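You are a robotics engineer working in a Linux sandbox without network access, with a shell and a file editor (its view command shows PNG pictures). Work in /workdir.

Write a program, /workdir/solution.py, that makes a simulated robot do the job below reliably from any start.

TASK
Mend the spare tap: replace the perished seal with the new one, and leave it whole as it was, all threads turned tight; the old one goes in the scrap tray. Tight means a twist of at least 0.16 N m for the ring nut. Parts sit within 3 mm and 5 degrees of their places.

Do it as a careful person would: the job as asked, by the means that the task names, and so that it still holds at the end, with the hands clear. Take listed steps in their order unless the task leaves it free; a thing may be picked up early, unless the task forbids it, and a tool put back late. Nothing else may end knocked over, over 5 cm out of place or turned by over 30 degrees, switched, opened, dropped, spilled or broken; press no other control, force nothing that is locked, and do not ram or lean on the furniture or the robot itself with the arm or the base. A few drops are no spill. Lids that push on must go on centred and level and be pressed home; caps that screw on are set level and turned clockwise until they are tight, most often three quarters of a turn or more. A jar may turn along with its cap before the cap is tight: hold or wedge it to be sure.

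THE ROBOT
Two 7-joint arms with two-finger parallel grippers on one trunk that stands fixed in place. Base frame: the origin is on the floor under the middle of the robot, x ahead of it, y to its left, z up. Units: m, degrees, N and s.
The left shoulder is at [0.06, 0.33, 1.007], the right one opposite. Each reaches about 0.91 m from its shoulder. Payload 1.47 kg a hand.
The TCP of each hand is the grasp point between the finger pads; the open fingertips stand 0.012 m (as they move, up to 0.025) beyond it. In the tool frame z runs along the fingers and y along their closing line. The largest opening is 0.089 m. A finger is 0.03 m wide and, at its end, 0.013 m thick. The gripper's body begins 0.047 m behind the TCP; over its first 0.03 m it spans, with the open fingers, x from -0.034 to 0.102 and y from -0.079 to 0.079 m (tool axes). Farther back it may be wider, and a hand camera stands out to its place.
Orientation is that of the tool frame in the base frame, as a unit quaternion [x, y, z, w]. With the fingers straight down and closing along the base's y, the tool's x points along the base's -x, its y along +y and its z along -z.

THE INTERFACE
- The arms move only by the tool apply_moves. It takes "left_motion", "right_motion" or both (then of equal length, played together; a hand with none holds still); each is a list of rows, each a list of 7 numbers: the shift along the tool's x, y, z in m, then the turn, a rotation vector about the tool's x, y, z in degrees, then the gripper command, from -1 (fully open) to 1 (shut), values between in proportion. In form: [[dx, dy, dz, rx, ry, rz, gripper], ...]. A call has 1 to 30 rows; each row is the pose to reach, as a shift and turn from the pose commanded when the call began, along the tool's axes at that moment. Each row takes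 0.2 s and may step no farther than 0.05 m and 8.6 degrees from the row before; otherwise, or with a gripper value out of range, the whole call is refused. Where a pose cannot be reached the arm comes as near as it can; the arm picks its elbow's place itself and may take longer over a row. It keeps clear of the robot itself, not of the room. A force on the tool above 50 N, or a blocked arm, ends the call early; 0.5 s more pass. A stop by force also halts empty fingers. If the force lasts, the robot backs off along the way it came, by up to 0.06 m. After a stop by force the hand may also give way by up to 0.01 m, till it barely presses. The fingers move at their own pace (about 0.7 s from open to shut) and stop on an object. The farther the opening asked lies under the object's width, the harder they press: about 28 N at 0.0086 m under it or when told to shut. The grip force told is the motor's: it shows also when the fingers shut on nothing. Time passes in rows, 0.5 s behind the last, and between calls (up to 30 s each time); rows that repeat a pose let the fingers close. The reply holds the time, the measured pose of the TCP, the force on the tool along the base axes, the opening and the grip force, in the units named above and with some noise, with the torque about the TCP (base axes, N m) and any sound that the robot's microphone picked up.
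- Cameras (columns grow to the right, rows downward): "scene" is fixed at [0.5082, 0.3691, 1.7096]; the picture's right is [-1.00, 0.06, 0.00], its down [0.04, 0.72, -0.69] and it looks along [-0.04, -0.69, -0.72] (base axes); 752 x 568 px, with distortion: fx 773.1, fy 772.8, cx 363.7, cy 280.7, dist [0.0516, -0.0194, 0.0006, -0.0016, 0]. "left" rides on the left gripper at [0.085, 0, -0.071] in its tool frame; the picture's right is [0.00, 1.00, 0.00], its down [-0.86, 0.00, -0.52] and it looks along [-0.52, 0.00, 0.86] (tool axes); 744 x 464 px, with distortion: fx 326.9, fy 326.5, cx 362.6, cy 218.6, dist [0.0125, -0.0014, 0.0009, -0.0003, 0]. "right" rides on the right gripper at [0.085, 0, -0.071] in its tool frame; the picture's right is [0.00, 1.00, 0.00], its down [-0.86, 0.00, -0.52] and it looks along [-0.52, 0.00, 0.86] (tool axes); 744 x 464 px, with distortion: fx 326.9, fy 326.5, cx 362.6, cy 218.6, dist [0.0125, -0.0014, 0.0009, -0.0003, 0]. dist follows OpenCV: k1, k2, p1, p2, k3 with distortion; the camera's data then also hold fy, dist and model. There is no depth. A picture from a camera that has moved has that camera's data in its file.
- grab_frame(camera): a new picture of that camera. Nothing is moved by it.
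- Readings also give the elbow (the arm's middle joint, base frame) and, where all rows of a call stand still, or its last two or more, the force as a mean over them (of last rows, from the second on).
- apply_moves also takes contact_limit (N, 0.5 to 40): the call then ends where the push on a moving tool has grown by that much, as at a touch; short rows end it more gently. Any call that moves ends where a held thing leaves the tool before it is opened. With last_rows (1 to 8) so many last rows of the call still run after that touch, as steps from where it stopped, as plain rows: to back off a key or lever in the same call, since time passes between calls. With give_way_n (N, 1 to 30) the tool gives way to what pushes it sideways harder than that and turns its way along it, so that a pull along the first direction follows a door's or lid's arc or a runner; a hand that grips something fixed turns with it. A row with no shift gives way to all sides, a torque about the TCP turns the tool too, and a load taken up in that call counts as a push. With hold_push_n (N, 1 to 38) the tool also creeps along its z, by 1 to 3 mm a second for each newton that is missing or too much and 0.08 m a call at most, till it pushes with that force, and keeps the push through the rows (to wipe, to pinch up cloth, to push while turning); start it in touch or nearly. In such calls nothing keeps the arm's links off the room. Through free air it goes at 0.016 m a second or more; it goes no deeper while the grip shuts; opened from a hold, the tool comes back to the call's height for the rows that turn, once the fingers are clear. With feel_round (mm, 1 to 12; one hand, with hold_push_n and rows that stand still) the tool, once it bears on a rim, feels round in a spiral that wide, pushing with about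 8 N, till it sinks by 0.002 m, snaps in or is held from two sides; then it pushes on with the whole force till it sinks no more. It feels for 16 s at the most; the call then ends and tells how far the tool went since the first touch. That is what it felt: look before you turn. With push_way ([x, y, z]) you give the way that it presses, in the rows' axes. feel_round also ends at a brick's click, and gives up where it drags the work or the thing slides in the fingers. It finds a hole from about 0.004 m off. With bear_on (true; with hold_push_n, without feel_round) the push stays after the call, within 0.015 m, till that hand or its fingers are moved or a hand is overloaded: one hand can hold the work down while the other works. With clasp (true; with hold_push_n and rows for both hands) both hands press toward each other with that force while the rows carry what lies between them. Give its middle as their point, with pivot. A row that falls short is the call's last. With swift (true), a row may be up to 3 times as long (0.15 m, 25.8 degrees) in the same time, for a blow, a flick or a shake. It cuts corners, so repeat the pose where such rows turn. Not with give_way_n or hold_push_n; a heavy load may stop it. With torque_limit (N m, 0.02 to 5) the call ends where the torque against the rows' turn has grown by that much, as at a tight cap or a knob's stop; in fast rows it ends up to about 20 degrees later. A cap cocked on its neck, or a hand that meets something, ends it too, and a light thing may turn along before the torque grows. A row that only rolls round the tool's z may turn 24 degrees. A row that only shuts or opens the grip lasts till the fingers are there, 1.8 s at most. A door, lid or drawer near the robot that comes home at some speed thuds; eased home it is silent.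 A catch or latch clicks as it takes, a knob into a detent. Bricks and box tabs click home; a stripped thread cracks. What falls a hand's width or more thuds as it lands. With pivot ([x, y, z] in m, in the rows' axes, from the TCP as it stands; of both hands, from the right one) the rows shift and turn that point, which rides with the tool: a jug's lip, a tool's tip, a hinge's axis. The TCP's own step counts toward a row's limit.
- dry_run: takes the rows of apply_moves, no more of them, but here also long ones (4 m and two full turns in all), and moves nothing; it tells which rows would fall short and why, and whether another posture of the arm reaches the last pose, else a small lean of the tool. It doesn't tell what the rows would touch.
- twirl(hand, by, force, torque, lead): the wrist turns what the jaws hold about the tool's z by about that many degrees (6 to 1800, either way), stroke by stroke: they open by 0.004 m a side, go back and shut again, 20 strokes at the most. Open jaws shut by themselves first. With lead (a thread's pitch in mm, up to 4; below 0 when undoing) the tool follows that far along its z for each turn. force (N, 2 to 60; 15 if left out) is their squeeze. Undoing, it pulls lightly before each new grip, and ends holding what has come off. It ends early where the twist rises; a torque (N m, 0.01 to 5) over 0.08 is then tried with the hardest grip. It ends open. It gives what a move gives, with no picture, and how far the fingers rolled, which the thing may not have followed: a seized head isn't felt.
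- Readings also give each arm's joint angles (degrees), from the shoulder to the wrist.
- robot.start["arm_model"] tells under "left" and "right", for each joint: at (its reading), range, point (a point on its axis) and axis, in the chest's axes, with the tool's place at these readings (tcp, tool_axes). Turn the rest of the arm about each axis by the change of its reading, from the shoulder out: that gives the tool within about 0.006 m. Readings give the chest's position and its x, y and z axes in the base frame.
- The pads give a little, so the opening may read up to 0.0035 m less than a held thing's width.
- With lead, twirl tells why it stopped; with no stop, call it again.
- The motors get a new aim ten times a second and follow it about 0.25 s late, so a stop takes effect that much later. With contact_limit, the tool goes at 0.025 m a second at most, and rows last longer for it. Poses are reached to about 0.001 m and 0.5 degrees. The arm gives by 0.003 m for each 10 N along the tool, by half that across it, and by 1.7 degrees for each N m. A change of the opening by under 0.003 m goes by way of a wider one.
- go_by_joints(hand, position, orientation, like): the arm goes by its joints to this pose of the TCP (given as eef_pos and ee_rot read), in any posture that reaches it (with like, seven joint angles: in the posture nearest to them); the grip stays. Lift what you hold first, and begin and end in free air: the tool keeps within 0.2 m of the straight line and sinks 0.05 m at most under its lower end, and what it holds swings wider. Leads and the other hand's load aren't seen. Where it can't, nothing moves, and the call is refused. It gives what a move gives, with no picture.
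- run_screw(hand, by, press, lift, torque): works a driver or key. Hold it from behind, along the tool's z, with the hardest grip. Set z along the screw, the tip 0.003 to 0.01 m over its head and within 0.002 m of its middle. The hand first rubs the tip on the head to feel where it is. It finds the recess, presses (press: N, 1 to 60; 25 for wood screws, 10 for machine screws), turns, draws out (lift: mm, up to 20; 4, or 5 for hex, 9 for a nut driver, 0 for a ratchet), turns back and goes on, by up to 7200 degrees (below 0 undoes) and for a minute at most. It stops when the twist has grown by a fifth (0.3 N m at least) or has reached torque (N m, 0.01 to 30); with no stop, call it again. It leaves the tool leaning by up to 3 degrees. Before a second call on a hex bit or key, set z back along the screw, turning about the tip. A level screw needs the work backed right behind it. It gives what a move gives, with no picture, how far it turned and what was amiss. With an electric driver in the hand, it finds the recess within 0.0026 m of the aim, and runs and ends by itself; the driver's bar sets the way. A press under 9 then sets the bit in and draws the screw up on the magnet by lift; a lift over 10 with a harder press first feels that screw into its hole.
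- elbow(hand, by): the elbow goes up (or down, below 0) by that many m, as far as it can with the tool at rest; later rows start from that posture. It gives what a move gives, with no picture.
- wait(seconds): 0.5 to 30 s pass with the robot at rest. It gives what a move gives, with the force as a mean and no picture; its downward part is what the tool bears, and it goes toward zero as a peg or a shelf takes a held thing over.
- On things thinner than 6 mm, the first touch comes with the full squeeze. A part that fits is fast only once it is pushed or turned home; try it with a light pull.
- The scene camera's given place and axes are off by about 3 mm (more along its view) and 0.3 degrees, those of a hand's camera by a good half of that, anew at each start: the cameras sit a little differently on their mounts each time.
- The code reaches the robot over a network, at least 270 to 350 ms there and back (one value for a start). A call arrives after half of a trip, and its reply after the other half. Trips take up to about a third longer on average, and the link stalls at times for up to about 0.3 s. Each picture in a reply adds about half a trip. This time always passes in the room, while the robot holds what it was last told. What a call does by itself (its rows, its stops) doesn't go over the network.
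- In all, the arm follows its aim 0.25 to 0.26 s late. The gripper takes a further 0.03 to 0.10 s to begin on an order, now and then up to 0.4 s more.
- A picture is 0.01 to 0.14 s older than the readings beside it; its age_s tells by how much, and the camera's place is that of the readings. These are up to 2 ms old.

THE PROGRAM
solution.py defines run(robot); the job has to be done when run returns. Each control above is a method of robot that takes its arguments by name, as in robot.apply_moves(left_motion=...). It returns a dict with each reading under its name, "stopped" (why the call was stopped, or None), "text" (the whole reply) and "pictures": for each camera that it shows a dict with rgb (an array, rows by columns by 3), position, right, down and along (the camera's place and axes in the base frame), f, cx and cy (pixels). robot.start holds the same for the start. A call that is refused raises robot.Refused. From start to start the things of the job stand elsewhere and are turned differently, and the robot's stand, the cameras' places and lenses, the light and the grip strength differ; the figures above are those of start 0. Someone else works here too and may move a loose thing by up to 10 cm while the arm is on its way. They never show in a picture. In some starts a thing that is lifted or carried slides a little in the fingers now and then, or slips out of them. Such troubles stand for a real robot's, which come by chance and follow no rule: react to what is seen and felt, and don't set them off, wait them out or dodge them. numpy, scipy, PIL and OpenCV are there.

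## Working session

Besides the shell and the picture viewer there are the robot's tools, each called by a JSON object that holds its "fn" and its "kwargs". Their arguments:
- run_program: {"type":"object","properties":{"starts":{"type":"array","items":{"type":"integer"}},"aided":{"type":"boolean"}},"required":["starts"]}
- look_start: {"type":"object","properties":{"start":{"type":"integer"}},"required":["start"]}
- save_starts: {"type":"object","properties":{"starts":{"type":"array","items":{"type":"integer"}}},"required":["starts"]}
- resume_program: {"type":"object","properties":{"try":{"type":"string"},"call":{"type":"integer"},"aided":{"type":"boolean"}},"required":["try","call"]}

Start 0 reads:
clock: 0.0
left_eef_pos: [0.3205, 0.0042, 1.2416]
left_ee_rot: [0.0, 1.0, 0.0, 0.0]
left_force: [-0.2, -0.1, -0.5]
left_torque: [-0.04, 0.01, -0.02]
left_opening: 0.0889
left_grasp_force: 0.0
left_joint angles: [40.4, -1.7, 10.6, 72.3, 0.3, 109.4, -128.9]
left_elbow: [0.084, 0.2952, 1.2991]
right_eef_pos: [0.2621, -0.3813, 1.2415]
right_ee_rot: [0.0, 1.0, 0.0, 0.0]
right_force: [-0.2, 0.1, -0.5]
right_torque: [-0.02, -0.02, -0.02]
right_opening: 0.089
right_grasp_force: 0.0
right_joint angles: [-66.2, -44.7, 19.6, 101.5, 15.9, 120.6, 136.2]
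right_elbow: [0.0105, -0.1641, 1.2505]
chest position: [0.0001, 0.0001, 1.0071]
chest axes: [[1.0, -0.0002, 0.0], [0.0002, 1.0, 0.0], [0.0, 0.0, 1.0]]
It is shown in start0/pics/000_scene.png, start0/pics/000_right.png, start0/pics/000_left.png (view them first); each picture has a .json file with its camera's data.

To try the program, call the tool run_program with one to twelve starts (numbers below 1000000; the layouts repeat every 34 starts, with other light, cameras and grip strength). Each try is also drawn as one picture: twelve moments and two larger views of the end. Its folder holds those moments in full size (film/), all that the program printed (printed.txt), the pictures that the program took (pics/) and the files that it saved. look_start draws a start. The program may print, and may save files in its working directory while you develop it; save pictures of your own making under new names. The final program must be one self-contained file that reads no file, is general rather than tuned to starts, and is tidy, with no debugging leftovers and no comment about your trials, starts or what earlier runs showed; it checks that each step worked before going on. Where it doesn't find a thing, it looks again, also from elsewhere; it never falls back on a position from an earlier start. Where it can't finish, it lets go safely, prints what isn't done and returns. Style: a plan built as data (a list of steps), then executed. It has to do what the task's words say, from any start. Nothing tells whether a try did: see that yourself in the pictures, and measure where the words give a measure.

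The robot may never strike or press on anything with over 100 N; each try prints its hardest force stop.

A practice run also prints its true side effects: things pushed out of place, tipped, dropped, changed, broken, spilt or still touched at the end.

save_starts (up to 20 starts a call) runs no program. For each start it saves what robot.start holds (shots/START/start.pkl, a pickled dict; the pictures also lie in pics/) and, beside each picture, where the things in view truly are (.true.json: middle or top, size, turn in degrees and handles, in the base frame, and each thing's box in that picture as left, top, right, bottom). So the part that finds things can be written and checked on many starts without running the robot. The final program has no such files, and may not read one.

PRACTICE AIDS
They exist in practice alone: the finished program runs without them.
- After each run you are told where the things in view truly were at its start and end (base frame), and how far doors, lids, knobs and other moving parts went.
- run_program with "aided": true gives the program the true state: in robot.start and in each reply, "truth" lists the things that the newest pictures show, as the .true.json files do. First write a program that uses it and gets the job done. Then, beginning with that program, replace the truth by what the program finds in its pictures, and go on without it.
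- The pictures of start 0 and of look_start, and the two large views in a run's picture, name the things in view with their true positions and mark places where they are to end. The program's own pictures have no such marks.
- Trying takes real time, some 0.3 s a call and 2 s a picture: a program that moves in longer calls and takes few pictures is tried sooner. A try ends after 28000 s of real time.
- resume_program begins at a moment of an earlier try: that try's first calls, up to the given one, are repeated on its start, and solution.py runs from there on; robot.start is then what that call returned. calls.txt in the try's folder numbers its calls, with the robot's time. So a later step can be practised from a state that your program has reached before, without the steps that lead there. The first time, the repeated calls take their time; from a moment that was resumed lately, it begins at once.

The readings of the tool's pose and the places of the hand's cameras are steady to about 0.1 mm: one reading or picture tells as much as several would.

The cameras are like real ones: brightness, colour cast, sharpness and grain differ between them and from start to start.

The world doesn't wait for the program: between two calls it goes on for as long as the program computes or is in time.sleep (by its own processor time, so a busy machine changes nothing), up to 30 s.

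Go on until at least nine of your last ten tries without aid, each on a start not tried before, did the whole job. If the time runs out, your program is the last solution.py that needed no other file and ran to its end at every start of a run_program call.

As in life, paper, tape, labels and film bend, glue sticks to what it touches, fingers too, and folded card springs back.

```bash
cd /workdir; ls -laR . | head -50; cat start0/pics/*.json; nproc; free -g; python3 -V
```

```text
.:
total 16
drwxr-xr-x  4 agent agent 4096 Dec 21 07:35 .
drwxr-xr-x 22 root  root  4096 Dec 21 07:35 ..
drwxr-xr-x  2 agent agent 4096 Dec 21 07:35 pics
drwxr-xr-x  3 agent agent 4096 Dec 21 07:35 start0

./pics:
total 8
drwxr-xr-x 2 agent agent 4096 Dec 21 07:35 .
drwxr-xr-x 4 agent agent 4096 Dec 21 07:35 ..

./start0:
total 12
drwxr-xr-x 3 agent agent 4096 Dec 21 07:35 .
drwxr-xr-x 4 agent agent 4096 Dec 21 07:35 ..
drwxr-xr-x 2 agent agent 4096 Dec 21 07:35 pics

./start0/pics:
total 1452
drwxr-xr-x 2 agent agent   4096 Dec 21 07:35 .
drwxr-xr-x 3 agent agent   4096 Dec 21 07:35 ..
-rw-r--r-- 1 agent agent    275 Jan  1  1970 000_left.json
-rw-r--r-- 1 agent agent 510554 Jan  1  1970 000_left.png
-rw-r--r-- 1 agent agent    277 Jan  1  1970 000_right.json
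-rw-r--r-- 1 agent agent 424373 Jan  1  1970 000_right.png
-rw-r--r-- 1 agent agent    277 Jan  1  1970 000_scene.json
-rw-r--r-- 1 agent agent 525266 Jan  1  1970 000_scene.png
{"position": [0.2355, 0.0046, 1.3126], "right": [0.0014, 1.0, -0.001], "down": [0.8564, -0.0006, 0.5164], "along": [0.5164, -0.0016, -0.8564], "f": 326.9, "cx": 362.6, "cy": 218.6, "fy": 326.5, "dist": [0.0125, -0.0014, 0.0009, -0.0003, 0], "model": "radial", "age_s": 0.091}{"position": [0.1774, -0.3816, 1.3122], "right": [0.0014, 1.0, -0.0009], "down": [0.8563, -0.0008, 0.5165], "along": [0.5165, -0.0015, -0.8563], "f": 326.9, "cx": 362.6, "cy": 218.6, "fy": 326.5, "dist": [0.0125, -0.0014, 0.0009, -0.0003, 0], "model": "radial", "age_s": 0.089}{"position": [0.5082, 0.3691, 1.7096], "right": [-0.9981, 0.0615, 0.0], "down": [0.0443, 0.7185, -0.6941], "along": [-0.0427, -0.6928, -0.7198], "f": 773.1, "cx": 363.7, "cy": 280.7, "fy": 772.8, "dist": [0.0516, -0.0194, 0.0006, -0.0016, 0], "model": "radial", "age_s": 0.084}2
               total        used        free      shared  buff/cache   available
Mem:               3           0           3           0           0           3
Swap:              0           0           0
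Python 3.13.15
```

View /workdir/start0/pics/000_scene.png

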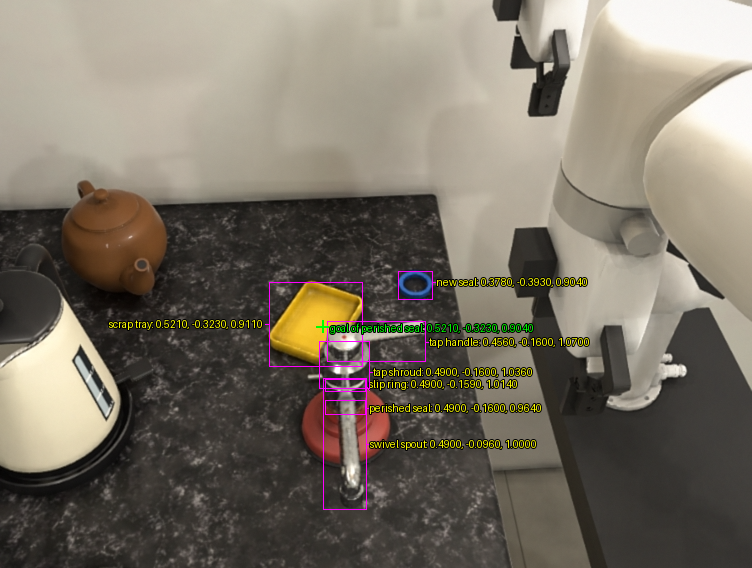

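View /workdir/start0/pics/000_right.png

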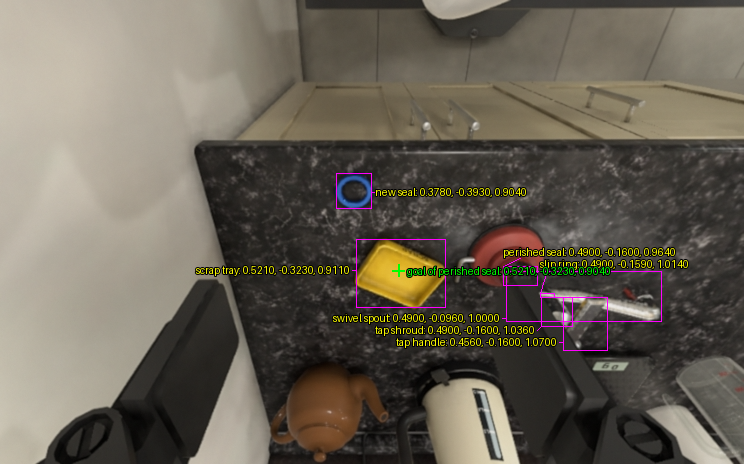

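View /workdir/start0/pics/000_left.png

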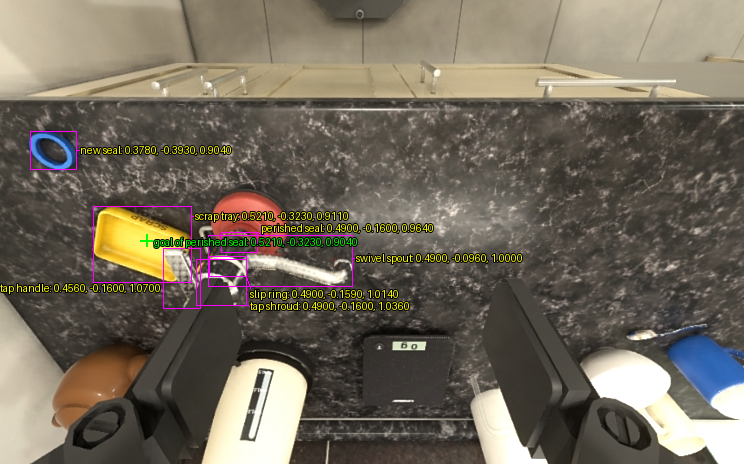

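{"fn": "save_starts", "kwargs": {"starts": [0,1,2,3,4,5,6,7,8,9,10,11,12,13,14,15,16,17,18,19]}}

```text
shots/0: start.pkl, pics/000_scene.true.json, pics/000_right.true.json, pics/000_left.true.json
shots/1: start.pkl, pics/000_scene.true.json, pics/000_right.true.json, pics/000_left.true.json
shots/2: start.pkl, pics/000_scene.true.json, pics/000_right.true.json, pics/000_left.true.json
shots/3: start.pkl, pics/000_scene.true.json, pics/000_right.true.json, pics/000_left.true.json
shots/4: start.pkl, pics/000_scene.true.json, pics/000_right.true.json, pics/000_left.true.json
shots/5: start.pkl, pics/000_scene.true.json, pics/000_right.true.json, pics/000_left.true.json
shots/6: start.pkl, pics/000_scene.true.json, pics/000_right.true.json, pics/000_left.true.json
shots/7: start.pkl, pics/000_scene.true.json, pics/000_right.true.json, pics/000_left.true.json
shots/8: start.pkl, pics/000_scene.true.json, pics/000_right.true.json, pics/000_left.true.json
shots/9: start.pkl, pics/000_scene.true.json, pics/000_right.true.json, pics/000_left.true.json
shots/10: start.pkl, pics/000_scene.true.json, pics/000_right.true.json, pics/000_left.true.json
shots/11: start.pkl, pics/000_scene.true.json, pics/000_right.true.json, pics/000_left.true.json
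shots/12: start.pkl, pics/000_scene.true.json, pics/000_right.true.json, pics/000_left.true.json
shots/13: start.pkl, pics/000_scene.true.json, pics/000_right.true.json, pics/000_left.true.json
shots/14: start.pkl, pics/000_scene.true.json, pics/000_right.true.json, pics/000_left.true.json
shots/15: start.pkl, pics/000_scene.true.json, pics/000_right.true.json, pics/000_left.true.json
shots/16: start.pkl, pics/000_scene.true.json, pics/000_right.true.json, pics/000_left.true.json
shots/17: start.pkl, pics/000_scene.true.json, pics/000_right.true.json, pics/000_left.true.json
shots/18: start.pkl, pics/000_scene.true.json, pics/000_right.true.json, pics/000_left.true.json
shots/19: start.pkl, pics/000_scene.true.json, pics/000_right.true.json, pics/000_left.true.json
```

{"fn": "look_start", "kwargs": {"start": 1}}

```text
clock: 0.0
left_eef_pos: [0.3141, 0.0633, 1.2414]
left_ee_rot: [0.0, 1.0, 0.0, 0.0]
left_force: [0.1, -0.1, -0.5]
left_torque: [0.01, -0.03, 0.03]
left_opening: 0.0887
left_grasp_force: 0.0
left_joint angles: [38.1, -11.6, 6.6, 82.7, 1.4, 108.8, -135.0]
left_elbow: [0.0491, 0.3285, 1.3019]
right_eef_pos: [0.2664, -0.1785, 1.3025]
right_ee_rot: [0.0, 1.0, 0.0, 0.0]
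right_force: [-0.3, 0.1, 0.1]
right_torque: [0.04, 0.03, -0.01]
right_opening: 0.089
right_grasp_force: 0.1
right_joint angles: [51.1, -23.2, -8.1, 79.7, -3.8, 123.2, -138.4]
right_elbow: [0.0184, -0.3872, 1.2959]
chest position: [-0.0001, -0.0, 1.007]
chest axes: [[1.0, -0.0002, 0.0], [0.0002, 1.0, 0.0], [0.0, 0.0, 1.0]]
pictures: runs/002_start1/pics/000_scene.png, runs/002_start1/pics/000_right.png, runs/002_start1/pics/000_left.png
```

{"fn": "save_starts", "kwargs": {"starts": [20,21,22,23,24,25,26,27,28,29,30,31,32,33,34,35]}}

```text
shots/20: start.pkl, pics/000_scene.true.json, pics/000_right.true.json, pics/000_left.true.json
shots/21: start.pkl, pics/000_scene.true.json, pics/000_right.true.json, pics/000_left.true.json
shots/22: start.pkl, pics/000_scene.true.json, pics/000_right.true.json, pics/000_left.true.json
shots/23: start.pkl, pics/000_scene.true.json, pics/000_right.true.json, pics/000_left.true.json
shots/24: start.pkl, pics/000_scene.true.json, pics/000_right.true.json, pics/000_left.true.json
shots/25: start.pkl, pics/000_scene.true.json, pics/000_right.true.json, pics/000_left.true.json
shots/26: start.pkl, pics/000_scene.true.json, pics/000_right.true.json, pics/000_left.true.json
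shots/27: start.pkl, pics/000_scene.true.json, pics/000_right.true.json, pics/000_left.true.json
shots/28: start.pkl, pics/000_scene.true.json, pics/000_right.true.json, pics/000_left.true.json
shots/29: start.pkl, pics/000_scene.true.json, pics/000_right.true.json, pics/000_left.true.json
shots/30: start.pkl, pics/000_scene.true.json, pics/000_right.true.json, pics/000_left.true.json
shots/31: start.pkl, pics/000_scene.true.json, pics/000_right.true.json, pics/000_left.true.json
shots/32: start.pkl, pics/000_scene.true.json, pics/000_right.true.json, pics/000_left.true.json
shots/33: start.pkl, pics/000_scene.true.json, pics/000_right.true.json, pics/000_left.true.json
shots/34: start.pkl, pics/000_scene.true.json, pics/000_right.true.json, pics/000_left.true.json
shots/35: start.pkl, pics/000_scene.true.json, pics/000_right.true.json, pics/000_left.true.json
```

```bash
cd /workdir; ls shots/0 shots/0/pics; cat shots/0/pics/000_scene.true.json; echo; cat shots/1/pics/000_scene.true.json; python3 -c "
import pickle
d=pickle.load(open('shots/0/start.pkl','rb'))
for k,v in d.items():
    if k=='pictures':
        for c,p in v.items(): print(c,{a:(b if a!='rgb' else b.shape) for a,b in p.items()})
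    else: print(k,repr(v))
"
```

```text
shots/0:
pics
start.pkl

shots/0/pics:
000_left.json
000_left.png
000_left.true.json
000_right.json
000_right.png
000_right.true.json
000_scene.json
000_scene.png
000_scene.true.json
{"time_s": 0.0, "things": [{"name": "new seal", "centre": [0.378, -0.393, 0.904], "size": [0.048, 0.048, 0.008], "yaw": 166.0, "tilt": 0, "foot_top_z": [0.9, 0.908], "box": [398, 271, 432, 299]}, {"name": "swivel spout", "centre": [0.49, -0.096, 1.0], "size": [0.176, 0.049, 0.066], "yaw": -90.0, "tilt": 1, "foot_top_z": [0.966, 1.034], "box": [323, 378, 366, 509]}, {"name": "slip ring", "centre": [0.49, -0.159, 1.014], "size": [0.048, 0.048, 0.008], "yaw": -90.0, "tilt": 1, "foot_top_z": [1.01, 1.019], "box": [325, 379, 365, 391]}, {"name": "tap shroud", "centre": [0.49, -0.16, 1.036], "size": [0.056, 0.056, 0.031], "yaw": -90.0, "tilt": 0, "foot_top_z": [1.02, 1.051], "box": [319, 341, 369, 388]}, {"name": "tap handle", "centre": [0.456, -0.16, 1.07], "size": [0.038, 0.106, 0.033], "yaw": -90.0, "tilt": 0, "foot_top_z": [1.053, 1.086], "box": [327, 321, 425, 361]}, {"name": "perished seal", "centre": [0.49, -0.16, 0.964], "size": [0.048, 0.048, 0.008], "yaw": -90.0, "tilt": 1, "foot_top_z": [0.96, 0.968], "box": [325, 400, 365, 414]}, {"name": "scrap", "top": [0.521, -0.323, 0.904], "size": [0.114, 0.084], "yaw": -118.0}, {"name": "scrap tray", "centre": [0.521, -0.323, 0.911], "size": [0.12, 0.09, 0.022], "yaw": -118.0, "tilt": 0, "foot_top_z": [0.9, 0.922], "box": [269, 282, 362, 366]}]}
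{"time_s": 0.0, "things": [{"name": "new seal", "centre": [0.368, -0.105, 0.904], "size": [0.048, 0.048, 0.008], "yaw": -77.0, "tilt": 0, "foot_top_z": [0.9, 0.908], "box": [318, 404, 357, 436]}, {"name": "swivel spout", "centre": [0.49, 0.004, 1.0], "size": [0.176, 0.049, 0.066], "yaw": -90.0, "tilt": 1, "foot_top_z": [0.966, 1.034], "box": [214, 401, 268, 532]}, {"name": "slip ring", "centre": [0.49, -0.059, 1.014], "size": [0.048, 0.048, 0.008], "yaw": -90.0, "tilt": 1, "foot_top_z": [1.01, 1.019], "box": [216, 402, 258, 418]}, {"name": "tap shroud", "centre": [0.49, -0.06, 1.036], "size": [0.056, 0.056, 0.031], "yaw": -90.0, "tilt": 0, "foot_top_z": [1.02, 1.051], "box": [207, 363, 262, 414]}, {"name": "tap handle", "centre": [0.456, -0.06, 1.07], "size": [0.038, 0.106, 0.033], "yaw": -90.0, "tilt": 0, "foot_top_z": [1.053, 1.086], "box": [213, 333, 313, 384]}, {"name": "perished seal", "centre": [0.49, -0.06, 0.964], "size": [0.048, 0.048, 0.008], "yaw": -90.0, "tilt": 1, "foot_top_z": [0.96, 0.968], "box": [219, 430, 261, 448]}, {"name": "scrap", "top": [0.509, -0.217, 0.904], "size": [0.114, 0.084], "yaw": 146.0}]}stopped None
text 'clock: 0.0\nleft_eef_pos: [0.3205, 0.0042, 1.2416]\nleft_ee_rot: [0.0, 1.0, 0.0, 0.0]\nleft_force: [-0.2, -0.1, -0.5]\nleft_torque: [-0.04, 0.01, -0.02]\nleft_opening: 0.0889\nleft_grasp_force: 0.0\nleft_joint angles: [40.4, -1.7, 10.6, 72.3, 0.3, 109.4, -128.9]\nleft_elbow: [0.084, 0.2952, 1.2991]\nright_eef_pos: [0.2621, -0.3813, 1.2415]\nright_ee_rot: [0.0, 1.0, 0.0, 0.0]\nright_force: [-0.2, 0.1, -0.5]\nright_torque: [-0.02, -0.02, -0.02]\nright_opening: 0.089\nright_grasp_force: 0.0\nright_joint angles: [-66.2, -44.7, 19.6, 101.5, 15.9, 120.6, 136.2]\nright_elbow: [0.0105, -0.1641, 1.2505]\nchest position: [0.0001, 0.0001, 1.0071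]\nchest axes: [[1.0, -0.0002, 0.0], [0.0002, 1.0, 0.0], [0.0, 0.0, 1.0]]'
clock 0.0
left_eef_pos [0.3205, 0.0042, 1.2416]
left_ee_rot [0.0, 1.0, 0.0, 0.0]
left_force [-0.2, -0.1, -0.5]
left_torque [-0.04, 0.01, -0.02]
left_opening 0.0889
left_grasp_force 0.0
left_joint angles [40.4, -1.7, 10.6, 72.3, 0.3, 109.4, -128.9]
left_elbow [0.084, 0.2952, 1.2991]
right_eef_pos [0.2621, -0.3813, 1.2415]
right_ee_rot [0.0, 1.0, 0.0, 0.0]
right_force [-0.2, 0.1, -0.5]
right_torque [-0.02, -0.02, -0.02]
right_opening 0.089
right_grasp_force 0.0
right_joint angles [-66.2, -44.7, 19.6, 101.5, 15.9, 120.6, 136.2]
right_elbow [0.0105, -0.1641, 1.2505]
chest position [0.0001, 0.0001, 1.0071]
chest axes [[1.0, -0.0002, 0.0], [0.0002, 1.0, 0.0], [0.0, 0.0, 1.0]]
scene {'position': array([0.5082, 0.3691, 1.7096]), 'right': array([-0.9981,  0.0615,  0.    ]), 'down': array([ 0.0443,  0.7185, -0.6941]), 'along': array([-0.0427, -0.6928, -0.7198]), 'f': 773.1, 'cx': 363.7, 'cy': 280.7, 'fy': 772.8, 'dist': array([ 0.0516, -0.0194,  0.0006, -0.0016,  0.    ]), 'model': 'radial', 'age_s': 0.084, 'rgb': (568, 752, 3)}
right {'position': array([ 0.1774, -0.3816,  1.3122]), 'right': array([ 1.4e-03,  1.0e+00, -9.0e-04]), 'down': array([ 8.563e-01, -8.000e-04,  5.165e-01]), 'along': array([ 0.5165, -0.0015, -0.8563]), 'f': 326.9, 'cx': 362.6, 'cy': 218.6, 'fy': 326.5, 'dist': array([ 0.0125, -0.0014,  0.0009, -0.0003,  0.    ]), 'model': 'radial', 'age_s': 0.089, 'rgb': (464, 744, 3)}
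left {'position': array([0.2355, 0.0046, 1.3126]), 'right': array([ 0.0014,  1.    , -0.001 ]), 'down': array([ 8.564e-01, -6.000e-04,  5.164e-01]), 'along': array([ 0.5164, -0.0016, -0.8564]), 'f': 326.9, 'cx': 362.6, 'cy': 218.6, 'fy': 326.5, 'dist': array([ 0.0125, -0.0014,  0.0009, -0.0003,  0.    ]), 'model': 'radial', 'age_s': 0.091, 'rgb': (464, 744, 3)}
arm_model {'left': {'at': [40.43, -1.74, 10.55, 72.31, 0.34, 109.4, -128.92], 'range': [[-175.0, 175.0], [-116.0, 118.0], [-175.0, 175.0], [-3.0, 181.0], [-175.0, 175.0], [-95.0, 178.0], [-175.0, 175.0]], 'point': [[0.06, 0.33, 0.0], [0.06, 0.33, 0.0], [0.0532, 0.3358, 0.2929], [0.0863, 0.295, 0.2944], [0.2726, 0.0633, 0.4813], [0.2726, 0.0633, 0.4813], [0.3204, 0.0042, 0.3843]], 'axis': [[0.0, 0.0, -1.0], [0.6486, 0.7612, 0.0], [0.0231, -0.0197, -0.9995], [0.7769, 0.6296, 0.0056], [-0.5924, 0.734, -0.3321], [0.7782, 0.6281, 0.0], [-0.0001, 0.0, 1.0]], 'slides': [False, False, False, False, False, False, False], 'tcp': [0.3204, 0.0042, 0.2345], 'tool_axes': [[-1.0, 0.0002, 0.0], [0.0002, 1.0, 0.0], [0.0001, 0.0, -1.0]]}, 'right': {'at': [-66.2, -44.75, 19.58, 101.49, 15.91, 120.56, 136.23], 'range': [[-175.0, 175.0], [-116.0, 118.0], [-175.0, 175.0], [-3.0, 181.0], [-175.0, 175.0], [-95.0, 178.0], [-175.0, 175.0]], 'point': [[0.06, -0.33, 0.0], [0.06, -0.33, 0.0], [-0.0232, -0.1413, 0.2081], [0.007, -0.1663, 0.2429], [0.2073, -0.3288, 0.4813], [0.2073, -0.3288, 0.4813], [0.2622, -0.3814, 0.3843]], 'axis': [[0.0, 0.0, 1.0], [0.915, 0.4035, 0.0], [-0.2841, 0.6441, 0.7102], [0.7661, 0.5979, -0.2359], [0.6216, -0.5958, 0.5085], [0.6919, 0.722, 0.0002], [0.0002, 0.0001, -1.0]], 'slides': [False, False, False, False, False, False, False], 'tcp': [0.2622, -0.3814, 0.2345], 'tool_axes': [[-1.0, 0.0001, -0.0002], [0.0001,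 1.0, 0.0001], [0.0002, 0.0001, -1.0]]}}
```

View /workdir/runs/002_start1/pics/000_scene.png

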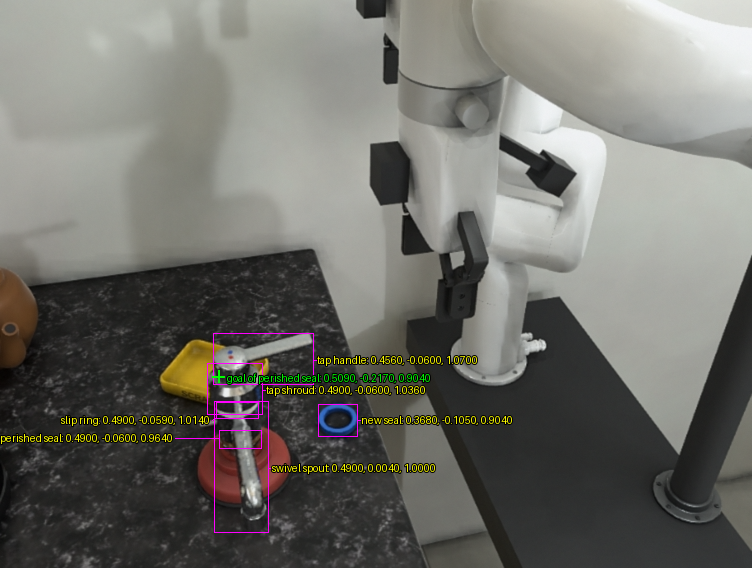

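```bash
cd /workdir; cat > tab.py <<'E'
import json,pickle
for s in range(36):
    th={}
    seen={}
    for c in ['scene','left','right']:
        for t in json.load(open(f'shots/{s}/pics/000_{c}.true.json'))['things']:
            th[t['name']]=t; seen.setdefault(t['name'],'');seen[t['name']]+=c[0]
    d=pickle.load(open(f'shots/{s}/start.pkl','rb'))
    print(s,'L',d['left_eef_pos'],'R',d['right_eef_pos'],'cam',d['pictures']['scene']['position'],d['chest position'])
    print('   ',' | '.join(f"{n[:9]} {t.get('centre',t.get('top'))} {t['yaw']:.0f} {seen[n]}" for n,t in th.items() if n not in('scrap','slip ring','tap shroud')), [n for n in th if n not in ('new seal','swivel spout','slip ring','tap shroud','tap handle','perished seal','scrap','scrap tray')])
E
python3 tab.py
```

```text
0 L [0.3205, 0.0042, 1.2416] R [0.2621, -0.3813, 1.2415] cam [0.5082 0.3691 1.7096] [0.0001, 0.0001, 1.0071]
    new seal [0.378, -0.393, 0.904] 166 slr | swivel sp [0.49, -0.096, 1.0] -90 slr | tap handl [0.456, -0.16, 1.07] -90 slr | perished  [0.49, -0.16, 0.964] -90 slr | scrap tra [0.521, -0.323, 0.911] -118 slr []
1 L [0.3141, 0.0633, 1.2414] R [0.2664, -0.1785, 1.3025] cam [0.5044 0.5638 1.6231] [-0.0001, -0.0, 1.007]
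    new seal [0.368, -0.105, 0.904] -77 slr | swivel sp [0.49, 0.004, 1.0] -90 slr | tap handl [0.456, -0.06, 1.07] -90 slr | perished  [0.49, -0.06, 0.964] -90 slr []
2 L [0.32, -0.0133, 1.2414] R [0.2344, -0.2186, 1.3366] cam [-0.0396  0.8854  1.3555] [-0.0001, -0.0, 1.0068]
    new seal [0.506, -0.038, 0.904] -44 slr | swivel sp [0.44, -0.096, 1.0] -90 slr | tap handl [0.406, -0.16, 1.07] -90 slr | perished  [0.44, -0.16, 0.964] -90 slr []
3 L [0.3115, 0.0744, 1.2714] R [0.2634, -0.1822, 1.3181] cam [ 0.8902 -0.2589  1.7643] [0.0001, -0.0001, 1.0069]
    new seal [0.62, -0.102, 0.904] 44 slr | swivel sp [0.49, -0.046, 1.0] -90 slr | tap handl [0.456, -0.11, 1.07] -90 slr | perished  [0.49, -0.11, 0.964] -90 slr []
4 L [0.3098, 0.0813, 1.2415] R [0.337, -0.1994, 1.2628] cam [0.1073 1.0516 1.3253] [0.0, 0.0002, 1.0071]
    new seal [0.314, -0.041, 0.904] -142 slr | swivel sp [0.44, 0.004, 1.0] -90 slr | tap handl [0.406, -0.06, 1.07] -90 slr | perished  [0.44, -0.06, 0.964] -90 slr | scrap tra [0.455, -0.219, 0.911] -113 slr []
5 L [0.3144, 0.0617, 1.2415] R [0.2635, -0.1822, 1.2413] cam [0.327  0.4722 1.649 ] [0.0001, 0.0003, 1.007]
    new seal [0.473, -0.29, 0.904] -177 slr | swivel sp [0.54, 0.004, 1.0] -90 slr | tap handl [0.506, -0.06, 1.07] -90 slr | perished  [0.54, -0.06, 0.964] -90 slr | scrap tra [0.446, -0.149, 0.911] -151 slr []
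6 L [0.3202, -0.0147, 1.2735] R [0.2405, -0.2117, 1.3083] cam [ 0.9342 -0.3159  1.8031] [0.0, 0.0, 1.007]
    new seal [0.452, -0.111, 0.904] 80 slr | swivel sp [0.54, -0.096, 1.0] -90 slr | tap handl [0.506, -0.16, 1.07] -90 slr | perished  [0.54, -0.16, 0.964] -90 slr []
7 L [0.3162, 0.0519, 1.2414] R [0.2403, -0.212, 1.2416] cam [0.4516 0.5607 2.0909] [0.0, -0.0001, 1.007]
    new seal [0.448, -0.327, 0.904] 164 slr | swivel sp [0.59, -0.046, 1.0] -90 slr | tap handl [0.556, -0.11, 1.07] -90 slr | perished  [0.59, -0.11, 0.964] -90 slr []
8 L [0.3115, 0.075, 1.2793] R [0.2657, -0.1788, 1.326] cam [0.6245 0.4072 1.7656] [0.0001, 0.0001, 1.007]
    new seal [0.471, -0.195, 0.904] -58 slr | swivel sp [0.54, 0.004, 1.0] -90 slr | tap handl [0.506, -0.06, 1.07] -90 slr | perished  [0.54, -0.06, 0.964] -90 slr []
9 L [0.3204, 0.0057, 1.2415] R [0.2752, -0.2783, 1.2417] cam [ 0.8722 -0.4234  1.8043] [0.0, -0.0, 1.007]
    new seal [0.44, -0.263, 0.904] 137 slr | swivel sp [0.54, -0.096, 1.0] -90 slr | tap handl [0.506, -0.16, 1.07] -90 slr | perished  [0.54, -0.16, 0.964] -90 slr | scrap tra [0.567, -0.345, 0.911] -65 slr []
10 L [0.3148, 0.0595, 1.2414] R [0.2675, -0.1763, 1.3332] cam [0.1546 1.0014 1.3739] [0.0001, -0.0, 1.0069]
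    new seal [0.545, 0.072, 0.904] -40 slr | swivel sp [0.59, 0.004, 1.0] -90 slr | tap handl [0.556, -0.06, 1.07] -90 slr | perished  [0.59, -0.06, 0.964] -90 slr []
11 L [0.3874, 0.0582, 1.2412] R [0.2479, -0.2034, 1.2957] cam [0.2288 0.6902 1.2646] [0.0001, -0.0001, 1.007]
    new seal [0.473, -0.191, 0.904] 39 slr | swivel sp [0.54, 0.004, 1.0] -90 slr | tap handl [0.506, -0.06, 1.07] -90 slr | perished  [0.54, -0.06, 0.964] -90 slr []
12 L [0.316, 0.0523, 1.2414] R [0.2758, -0.1627, 1.3181] cam [ 0.9812 -0.3777  1.7511] [-0.0, 0.0001, 1.007]
    new seal [0.474, 0.004, 0.904] -55 slr | swivel sp [0.59, 0.004, 1.0] -90 slr | tap handl [0.556, -0.06, 1.07] -90 slr | perished  [0.59, -0.06, 0.964] -90 slr []
13 L [0.3199, -0.0125, 1.2415] R [0.2122, -0.2399, 1.3065] cam [ 0.9034 -0.3203  1.7586] [0.0001, 0.0, 1.007]
    new seal [0.43, -0.372, 0.904] 158 slr | swivel sp [0.49, -0.046, 1.0] -90 slr | tap handl [0.456, -0.11, 1.07] -90 slr | perished  [0.49, -0.11, 0.964] -90 slr []
14 L [0.3198, -0.017, 1.2416] R [0.3046, -0.4132, 1.2888] cam [0.2564 0.389  1.6343] [-0.0, -0.0, 1.0067]
    new seal [0.55, -0.128, 0.904] -130 slr | swivel sp [0.49, -0.146, 1.0] -90 slr | tap handl [0.456, -0.21, 1.07] -90 slr | perished  [0.49, -0.21, 0.964] -90 slr []
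15 L [0.3204, -0.0007, 1.2416] R [0.3905, -0.4082, 1.2414] cam [ 0.8219 -0.3316  1.772 ] [0.0001, -0.0, 1.007]
    new seal [0.369, -0.263, 0.904] 78 slr | swivel sp [0.49, -0.046, 1.0] -90 slr | tap handl [0.456, -0.11, 1.07] -90 slr | perished  [0.49, -0.11, 0.964] -90 slr | scrap tra [0.501, -0.257, 0.911] -159 slr []
16 L [0.3201, -0.0136, 1.2415] R [0.2435, -0.2081, 1.3154] cam [0.7238 1.3211 1.4933] [0.0001, -0.0, 1.007]
    new seal [0.438, -0.207, 0.904] 31 slr | swivel sp [0.54, -0.096, 1.0] -90 slr | tap handl [0.506, -0.16, 1.07] -90 slr | perished  [0.54, -0.16, 0.964] -90 slr []
17 L [0.3155, 0.0559, 1.2415] R [0.2589, -0.1887, 1.3087] cam [0.3337 0.5746 1.6225] [-0.0001, -0.0, 1.0069]
    new seal [0.461, -0.197, 0.904] 172 slr | swivel sp [0.54, 0.004, 1.0] -90 slr | tap handl [0.506, -0.06, 1.07] -90 slr | perished  [0.54, -0.06, 0.964] -90 slr []
18 L [0.3083, 0.087, 1.2414] R [0.2787, -0.1579, 1.325] cam [0.7428 0.9985 1.331 ] [0.0, 0.0001, 1.0071]
    new seal [0.582, 0.041, 0.904] -179 slr | swivel sp [0.54, 0.004, 1.0] -90 slr | tap handl [0.506, -0.06, 1.07] -90 slr | perished  [0.54, -0.06, 0.964] -90 slr []
19 L [0.3119, 0.0735, 1.2853] R [0.267, -0.1772, 1.3138] cam [0.2815 0.6284 1.5471] [0.0, 0.0001, 1.007]
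    new seal [0.377, -0.168, 0.904] 138 slr | swivel sp [0.49, 0.004, 1.0] -90 slr | tap handl [0.456, -0.06, 1.07] -90 slr | perished  [0.49, -0.06, 0.964] -90 slr []
20 L [0.3169, 0.0459, 1.273] R [0.2675, -0.1765, 1.2666] cam [0.5874 0.4382 1.7115] [0.0, -0.0001, 1.007]
    new seal [0.616, -0.111, 0.904] -18 slr | swivel sp [0.54, 0.004, 1.0] -90 slr | tap handl [0.506, -0.06, 1.07] -90 slr | perished  [0.54, -0.06, 0.964] -90 slr []
21 L [0.3109, 0.0773, 1.2874] R [0.2676, -0.1757, 1.3004] cam [0.5164 0.5506 1.6601] [0.0, -0.0, 1.0069]
    new seal [0.462, -0.219, 0.904] -8 slr | swivel sp [0.54, 0.004, 1.0] -90 slr | tap handl [0.506, -0.06, 1.07] -90 slr | perished  [0.54, -0.06, 0.964] -90 slr []
22 L [0.3146, 0.0616, 1.2838] R [0.3384, -0.1968, 1.2669] cam [ 0.8257 -0.3013  1.7752] [0.0001, 0.0003, 1.0071]
    new seal [0.446, -0.112, 0.904] -8 slr | swivel sp [0.54, 0.004, 1.0] -90 slr | tap handl [0.506, -0.06, 1.07] -90 slr | perished  [0.54, -0.06, 0.964] -90 slr | scrap tra [0.477, -0.236, 0.911] 74 slr []
23 L [0.3202, 0.0077, 1.2641] R [0.2246, -0.2282, 1.278] cam [0.5663 0.4381 1.6782] [-0.0001, -0.0002, 1.007]
    new seal [0.391, -0.195, 0.904] 10 slr | swivel sp [0.49, -0.046, 1.0] -90 slr | tap handl [0.456, -0.11, 1.07] -90 slr | perished  [0.49, -0.11, 0.964] -90 slr []
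24 L [0.269, 0.2841, 1.2811] R [0.3194, -0.0248, 1.2416] cam [-0.068   0.9031  1.9397] [0.0001, -0.0002, 1.0071]
    new seal [0.581, 0.156, 0.904] 8 slr | swivel sp [0.485, 0.349, 1.0] -45 slr | tap handl [0.506, 0.28, 1.07] -45 slr | perished  [0.53, 0.304, 0.964] -45 slr []
25 L [0.4612, 0.036, 1.2416] R [0.2194, -0.2333, 1.3366] cam [ 0.876  -0.4467  1.7396] [0.0001, -0.0001, 1.007]Traceback (most recent call last):
  File "/workdir/tab.py", line 10, in <module>
    print('   ',' | '.join(f"{n[:9]} {t.get('centre',t.get('top'))} {t['yaw']:.0f} {seen[n]}" for n,t in th.items() if n not in('scrap','slip ring','tap shroud')), [n for n in th if n not in ('new seal','swivel spout','slip ring','tap shroud','tap handle','perished seal','scrap','scrap tray')])
                ~~~~~~~~~~^^^^^^^^^^^^^^^^^^^^^^^^^^^^^^^^^^^^^^^^^^^^^^^^^^^^^^^^^^^^^^^^^^^^^^^^^^^^^^^^^^^^^^^^^^^^^^^^^^^^^^^^^^^^^^^^^^^^^^^^^^^^^^^^^^^^^^^^
  File "/workdir/tab.py", line 10, in <genexpr>
    print('   ',' | '.join(f"{n[:9]} {t.get('centre',t.get('top'))} {t['yaw']:.0f} {seen[n]}" for n,t in th.items() if n not in('scrap','slip ring','tap shroud')), [n for n in th if n not in ('new seal','swivel spout','slip ring','tap shroud','tap handle','perished seal','scrap','scrap tray')])
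                                                                     ~^^^^^^^
KeyError: 'yaw'
```

```bash
cd /workdir; python3 -c "
from PIL import Image
for k in range(3):
    W=Image.new('RGB',(4*500,3*378))
    for i in range(12):
        s=k*12+i
        im=Image.open(f'shots/{s}/pics/000_scene.png').resize((500,378))
        W.paste(im,((i%4)*500,(i//4)*378))
    W.save(f'pics/m{k}.png')
"
```

```text
(no output)
```

```bash
cd /workdir; cat > tab.py <<'E'
import json,pickle
for s in range(36):
    th={}
    seen={}
    for c in ['scene','left','right']:
        for t in json.load(open(f'shots/{s}/pics/000_{c}.true.json'))['things']:
            th[t['name']]=t; seen.setdefault(t['name'],'');seen[t['name']]+=c[0]
    d=pickle.load(open(f'shots/{s}/start.pkl','rb'))
    f=lambda n:(f"{th[n].get('centre',th[n].get('top'))[:2]} {th[n].get('yaw')} {seen[n]}" if n in th else '-')
    print(s,'tap',f('perished seal'),'new',f('new seal'),'scrap',f('scrap'), th['scrap'].get('size'),[n for n in th if n not in ('new seal','swivel spout','slip ring','tap shroud','tap handle','perished seal','scrap','scrap tray')], th['swivel spout']['size'],th['tap handle']['size'],th['tap handle']['foot_top_z'])
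E
python3 tab.py; cat shots/25/pics/000_scene.true.json
```

```text
0 tap [0.49, -0.16] -90.0 slr new [0.378, -0.393] 166.0 slr scrap [0.521, -0.323] -118.0 slr [0.114, 0.084] [] [0.176, 0.049, 0.066] [0.038, 0.106, 0.033] [1.053, 1.086]
1 tap [0.49, -0.06] -90.0 slr new [0.368, -0.105] -77.0 slr scrap [0.509, -0.217] 146.0 slr [0.114, 0.084] [] [0.176, 0.049, 0.066] [0.038, 0.106, 0.033] [1.053, 1.086]
2 tap [0.44, -0.16] -90.0 slr new [0.506, -0.038] -44.0 slr scrap [0.402, -0.313] -148.0 slr [0.114, 0.084] [] [0.176, 0.049, 0.066] [0.038, 0.106, 0.033] [1.053, 1.086]
3 tap [0.49, -0.11] -90.0 slr new [0.62, -0.102] 44.0 slr scrap [0.516, -0.247] -93.0 slr [0.114, 0.084] [] [0.176, 0.049, 0.066] [0.038, 0.106, 0.033] [1.053, 1.086]
4 tap [0.44, -0.06] -90.0 slr new [0.314, -0.041] -142.0 slr scrap [0.455, -0.219] -113.0 slr [0.114, 0.084] [] [0.176, 0.049, 0.066] [0.038, 0.106, 0.033] [1.053, 1.086]
5 tap [0.54, -0.06] -90.0 slr new [0.473, -0.29] -177.0 slr scrap [0.446, -0.149] -151.0 slr [0.114, 0.084] [] [0.176, 0.049, 0.066] [0.038, 0.106, 0.033] [1.053, 1.086]
6 tap [0.54, -0.16] -90.0 slr new [0.452, -0.111] 80.0 slr scrap [0.553, -0.416] 117.0 slr [0.114, 0.084] [] [0.176, 0.049, 0.066] [0.038, 0.106, 0.033] [1.053, 1.086]
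7 tap [0.59, -0.11] -90.0 slr new [0.448, -0.327] 164.0 slr scrap [0.591, -0.3] -49.0 slr [0.114, 0.084] [] [0.176, 0.049, 0.066] [0.038, 0.106, 0.033] [1.053, 1.086]
8 tap [0.54, -0.06] -90.0 slr new [0.471, -0.195] -58.0 slr scrap [0.589, -0.222] 171.0 slr [0.114, 0.084] [] [0.176, 0.049, 0.066] [0.038, 0.106, 0.033] [1.053, 1.086]
9 tap [0.54, -0.16] -90.0 slr new [0.44, -0.263] 137.0 slr scrap [0.567, -0.345] -65.0 slr [0.114, 0.084] [] [0.176, 0.049, 0.066] [0.038, 0.106, 0.033] [1.053, 1.086]
10 tap [0.59, -0.06] -90.0 slr new [0.545, 0.072] -40.0 slr scrap [0.615, -0.27] -62.0 slr [0.114, 0.084] [] [0.176, 0.049, 0.066] [0.038, 0.106, 0.033] [1.053, 1.086]
11 tap [0.54, -0.06] -90.0 slr new [0.473, -0.191] 39.0 slr scrap [0.613, -0.222] -116.0 slr [0.114, 0.084] [] [0.176, 0.049, 0.066] [0.038, 0.106, 0.033] [1.053, 1.086]
12 tap [0.59, -0.06] -90.0 slr new [0.474, 0.004] -55.0 slr scrap [0.651, -0.216] -55.0 slr [0.114, 0.084] [] [0.176, 0.049, 0.066] [0.038, 0.106, 0.033] [1.053, 1.086]
13 tap [0.49, -0.11] -90.0 slr new [0.43, -0.372] 158.0 slr scrap [0.561, -0.273] -77.0 slr [0.114, 0.084] [] [0.176, 0.049, 0.066] [0.038, 0.106, 0.033] [1.053, 1.086]
14 tap [0.49, -0.21] -90.0 slr new [0.55, -0.128] -130.0 slr scrap [0.552, -0.441] 143.0 slr [0.114, 0.084] [] [0.176, 0.049, 0.066] [0.038, 0.106, 0.033] [1.053, 1.086]
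15 tap [0.49, -0.11] -90.0 slr new [0.369, -0.263] 78.0 slr scrap [0.501, -0.257] -159.0 slr [0.114, 0.084] [] [0.176, 0.049, 0.066] [0.038, 0.106, 0.033] [1.053, 1.086]
16 tap [0.54, -0.16] -90.0 slr new [0.438, -0.207] 31.0 slr scrap [0.587, -0.301] 10.0 slr [0.114, 0.084] [] [0.176, 0.049, 0.066] [0.038, 0.106, 0.033] [1.053, 1.086]
17 tap [0.54, -0.06] -90.0 slr new [0.461, -0.197] 172.0 slr scrap [0.612, -0.203] -107.0 slr [0.114, 0.084] [] [0.176, 0.049, 0.066] [0.038, 0.106, 0.033] [1.053, 1.086]
18 tap [0.54, -0.06] -90.0 slr new [0.582, 0.041] -179.0 slr scrap [0.575, -0.24] -72.0 slr [0.114, 0.084] [] [0.176, 0.049, 0.066] [0.038, 0.106, 0.033] [1.053, 1.086]
19 tap [0.49, -0.06] -90.0 slr new [0.377, -0.168] 138.0 slr scrap [0.553, -0.247] 37.0 slr [0.114, 0.084] [] [0.176, 0.049, 0.066] [0.038, 0.106, 0.033] [1.053, 1.086]
20 tap [0.54, -0.06] -90.0 slr new [0.616, -0.111] -18.0 slr scrap [0.568, -0.234] -87.0 slr [0.114, 0.084] [] [0.176, 0.049, 0.066] [0.038, 0.106, 0.033] [1.053, 1.086]
21 tap [0.54, -0.06] -90.0 slr new [0.462, -0.219] -8.0 slr scrap [0.607, -0.199] -116.0 slr [0.114, 0.084] [] [0.176, 0.049, 0.066] [0.038, 0.106, 0.033] [1.053, 1.086]
22 tap [0.54, -0.06] -90.0 slr new [0.446, -0.112] -8.0 slr scrap [0.477, -0.236] 74.0 slr [0.114, 0.084] [] [0.176, 0.049, 0.066] [0.038, 0.106, 0.033] [1.053, 1.086]
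23 tap [0.49, -0.11] -90.0 slr new [0.391, -0.195] 10.0 slr scrap [0.517, -0.312] -180.0 slr [0.114, 0.084] [] [0.176, 0.049, 0.066] [0.038, 0.106, 0.033] [1.053, 1.086]
24 tap [0.53, 0.304] -45.0 slr new [0.581, 0.156] 8.0 slr scrap [0.704, 0.201] -27.0 slr [0.114, 0.084] [] [0.176, 0.049, 0.066] [0.038, 0.106, 0.033] [1.053, 1.086]
25 tap [0.44, -0.16] -90.0 slr new [0.461, -0.264] 66.0 slr scrap [0.594, -0.197] -126.0 slr [0.114, 0.084] ['kitchen scale tare button', 'kettle lid'] [0.176, 0.049, 0.066] [0.038, 0.106, 0.033] [1.053, 1.086]
26 tap [0.44, -0.06] -90.0 slr new [0.355, -0.192] 17.0 slr scrap [0.5, -0.241] -102.0 slr [0.114, 0.084] ['kettle lid', 'kitchen scale tare button', 'kettle switch', 'kettle'] [0.176, 0.049, 0.066] [0.038, 0.106, 0.033] [1.053, 1.086]
27 tap [0.54, -0.06] -90.0 slr new [0.413, -0.013] 79.0 slr scrap [0.582, -0.208] -120.0 slr [0.114, 0.084] [] [0.176, 0.049, 0.066] [0.038, 0.106, 0.033] [1.053, 1.086]
28 tap [0.49, -0.11] -90.0 slr new [0.56, -0.025] -8.0 slr scrap [0.47, -0.279] -62.0 slr [0.114, 0.084] ['kitchen scale tare button', 'kettle lid'] [0.176, 0.049, 0.066] [0.038, 0.106, 0.033] [1.053, 1.086]
29 tap [0.59, -0.11] -90.0 slr new [0.44, -0.126] 137.0 slr scrap [0.609, -0.284] -99.0 slr [0.114, 0.084] [] [0.176, 0.049, 0.066] [0.038, 0.106, 0.033] [1.053, 1.086]
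30 tap [0.54, -0.16] -90.0 slr new [0.708, -0.165] -173.0 slr scrap [0.587, -0.312] 85.0 slr [0.114, 0.084] [] [0.176, 0.049, 0.066] [0.038, 0.106, 0.033] [1.053, 1.086]
31 tap [0.44, -0.16] -90.0 slr new [0.578, -0.184] -167.0 slr scrap [0.503, -0.31] -67.0 slr [0.114, 0.084] ['kitchen scale tare button', 'kettle lid'] [0.176, 0.049, 0.066] [0.038, 0.106, 0.033] [1.053, 1.086]
32 tap [0.59, -0.11] -90.0 slr new [0.543, -0.25] -178.0 slr scrap [0.517, -0.374] -40.0 slr [0.114, 0.084] [] [0.176, 0.049, 0.066] [0.038, 0.106, 0.033] [1.053, 1.086]
33 tap [0.54, -0.06] -90.0 slr new [0.561, -0.353] 134.0 slr scrap [0.581, -0.234] -77.0 slr [0.114, 0.084] [] [0.176, 0.049, 0.066] [0.038, 0.106, 0.033] [1.053, 1.086]
34 tap [0.49, -0.16] -90.0 slr new [0.378, -0.393] 166.0 slr scrap [0.521, -0.323] -118.0 slr [0.114, 0.084] [] [0.176, 0.049, 0.066] [0.038, 0.106, 0.033] [1.053, 1.086]
35 tap [0.49, -0.06] -90.0 slr new [0.368, -0.105] -77.0 slr scrap [0.509, -0.217] 146.0 slr [0.114, 0.084] [] [0.176, 0.049, 0.066] [0.038, 0.106, 0.033] [1.053, 1.086]
{"time_s": 0.0, "things": [{"name": "new seal", "centre": [0.461, -0.264, 0.904], "size": [0.048, 0.048, 0.008], "yaw": 66.0, "tilt": 0, "foot_top_z": [0.9, 0.908], "box": [311, 382, 341, 410]}, {"name": "swivel spout", "centre": [0.44, -0.096, 1.0], "size": [0.176, 0.049, 0.066], "yaw": -90.0, "tilt": 1, "foot_top_z": [0.966, 1.034], "box": [356, 278, 447, 349]}, {"name": "slip ring", "centre": [0.44, -0.159, 1.014], "size": [0.048, 0.048, 0.008], "yaw": -90.0, "tilt": 1, "foot_top_z": [1.01, 1.019], "box": [361, 328, 385, 334]}, {"name": "tap shroud", "centre": [0.44, -0.16, 1.036], "size": [0.056, 0.056, 0.031], "yaw": -90.0, "tilt": 0, "foot_top_z": [1.02, 1.051], "box": [354, 300, 389, 333]}, {"name": "tap handle", "centre":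 [0.406, -0.16, 1.07], "size": [0.038, 0.106, 0.033], "yaw": -90.0, "tilt": 0, "foot_top_z": [1.053, 1.086], "box": [338, 257, 384, 316]}, {"name": "perished seal", "centre": [0.44, -0.16, 0.964], "size": [0.048, 0.048, 0.008], "yaw": -90.0, "tilt": 1, "foot_top_z": [0.96, 0.968], "box": [357, 340, 386, 352]}, {"name": "scrap", "top": [0.594, -0.197, 0.904], "size": [0.114, 0.084], "yaw": -126.0}, {"name": "kitchen scale tare button", "centre": [0.694, 0.035, 0.919], "handles": [[0.694, 0.035, 0.921]], "moves": "slides", "axis": [0.0, 0.0, -1.0], "now": -0.0, "shut_open": [0.0, 0.002], "box": [554, 405, 565, 416]}, {"name": "kettle lid", "centre": [0.791, -0.186, 1.115], "handles": [[0.79, -0.169, 1.138]], "moves": "turns", "axis": [1.0, 0.0, 0.0], "pivot": [0.79, -0.244, 1.115], "now": -0.0, "shut_open": [0.0, 82.0], "box": [473, 440, 584, 551]}, {"name": "scrap tray", "centre": [0.594, -0.197, 0.911], "size": [0.12, 0.09, 0.022], "yaw": -126.0, "tilt": 0, "foot_top_z": [0.9, 0.922], "box": [365, 406, 445, 468]}]}
```

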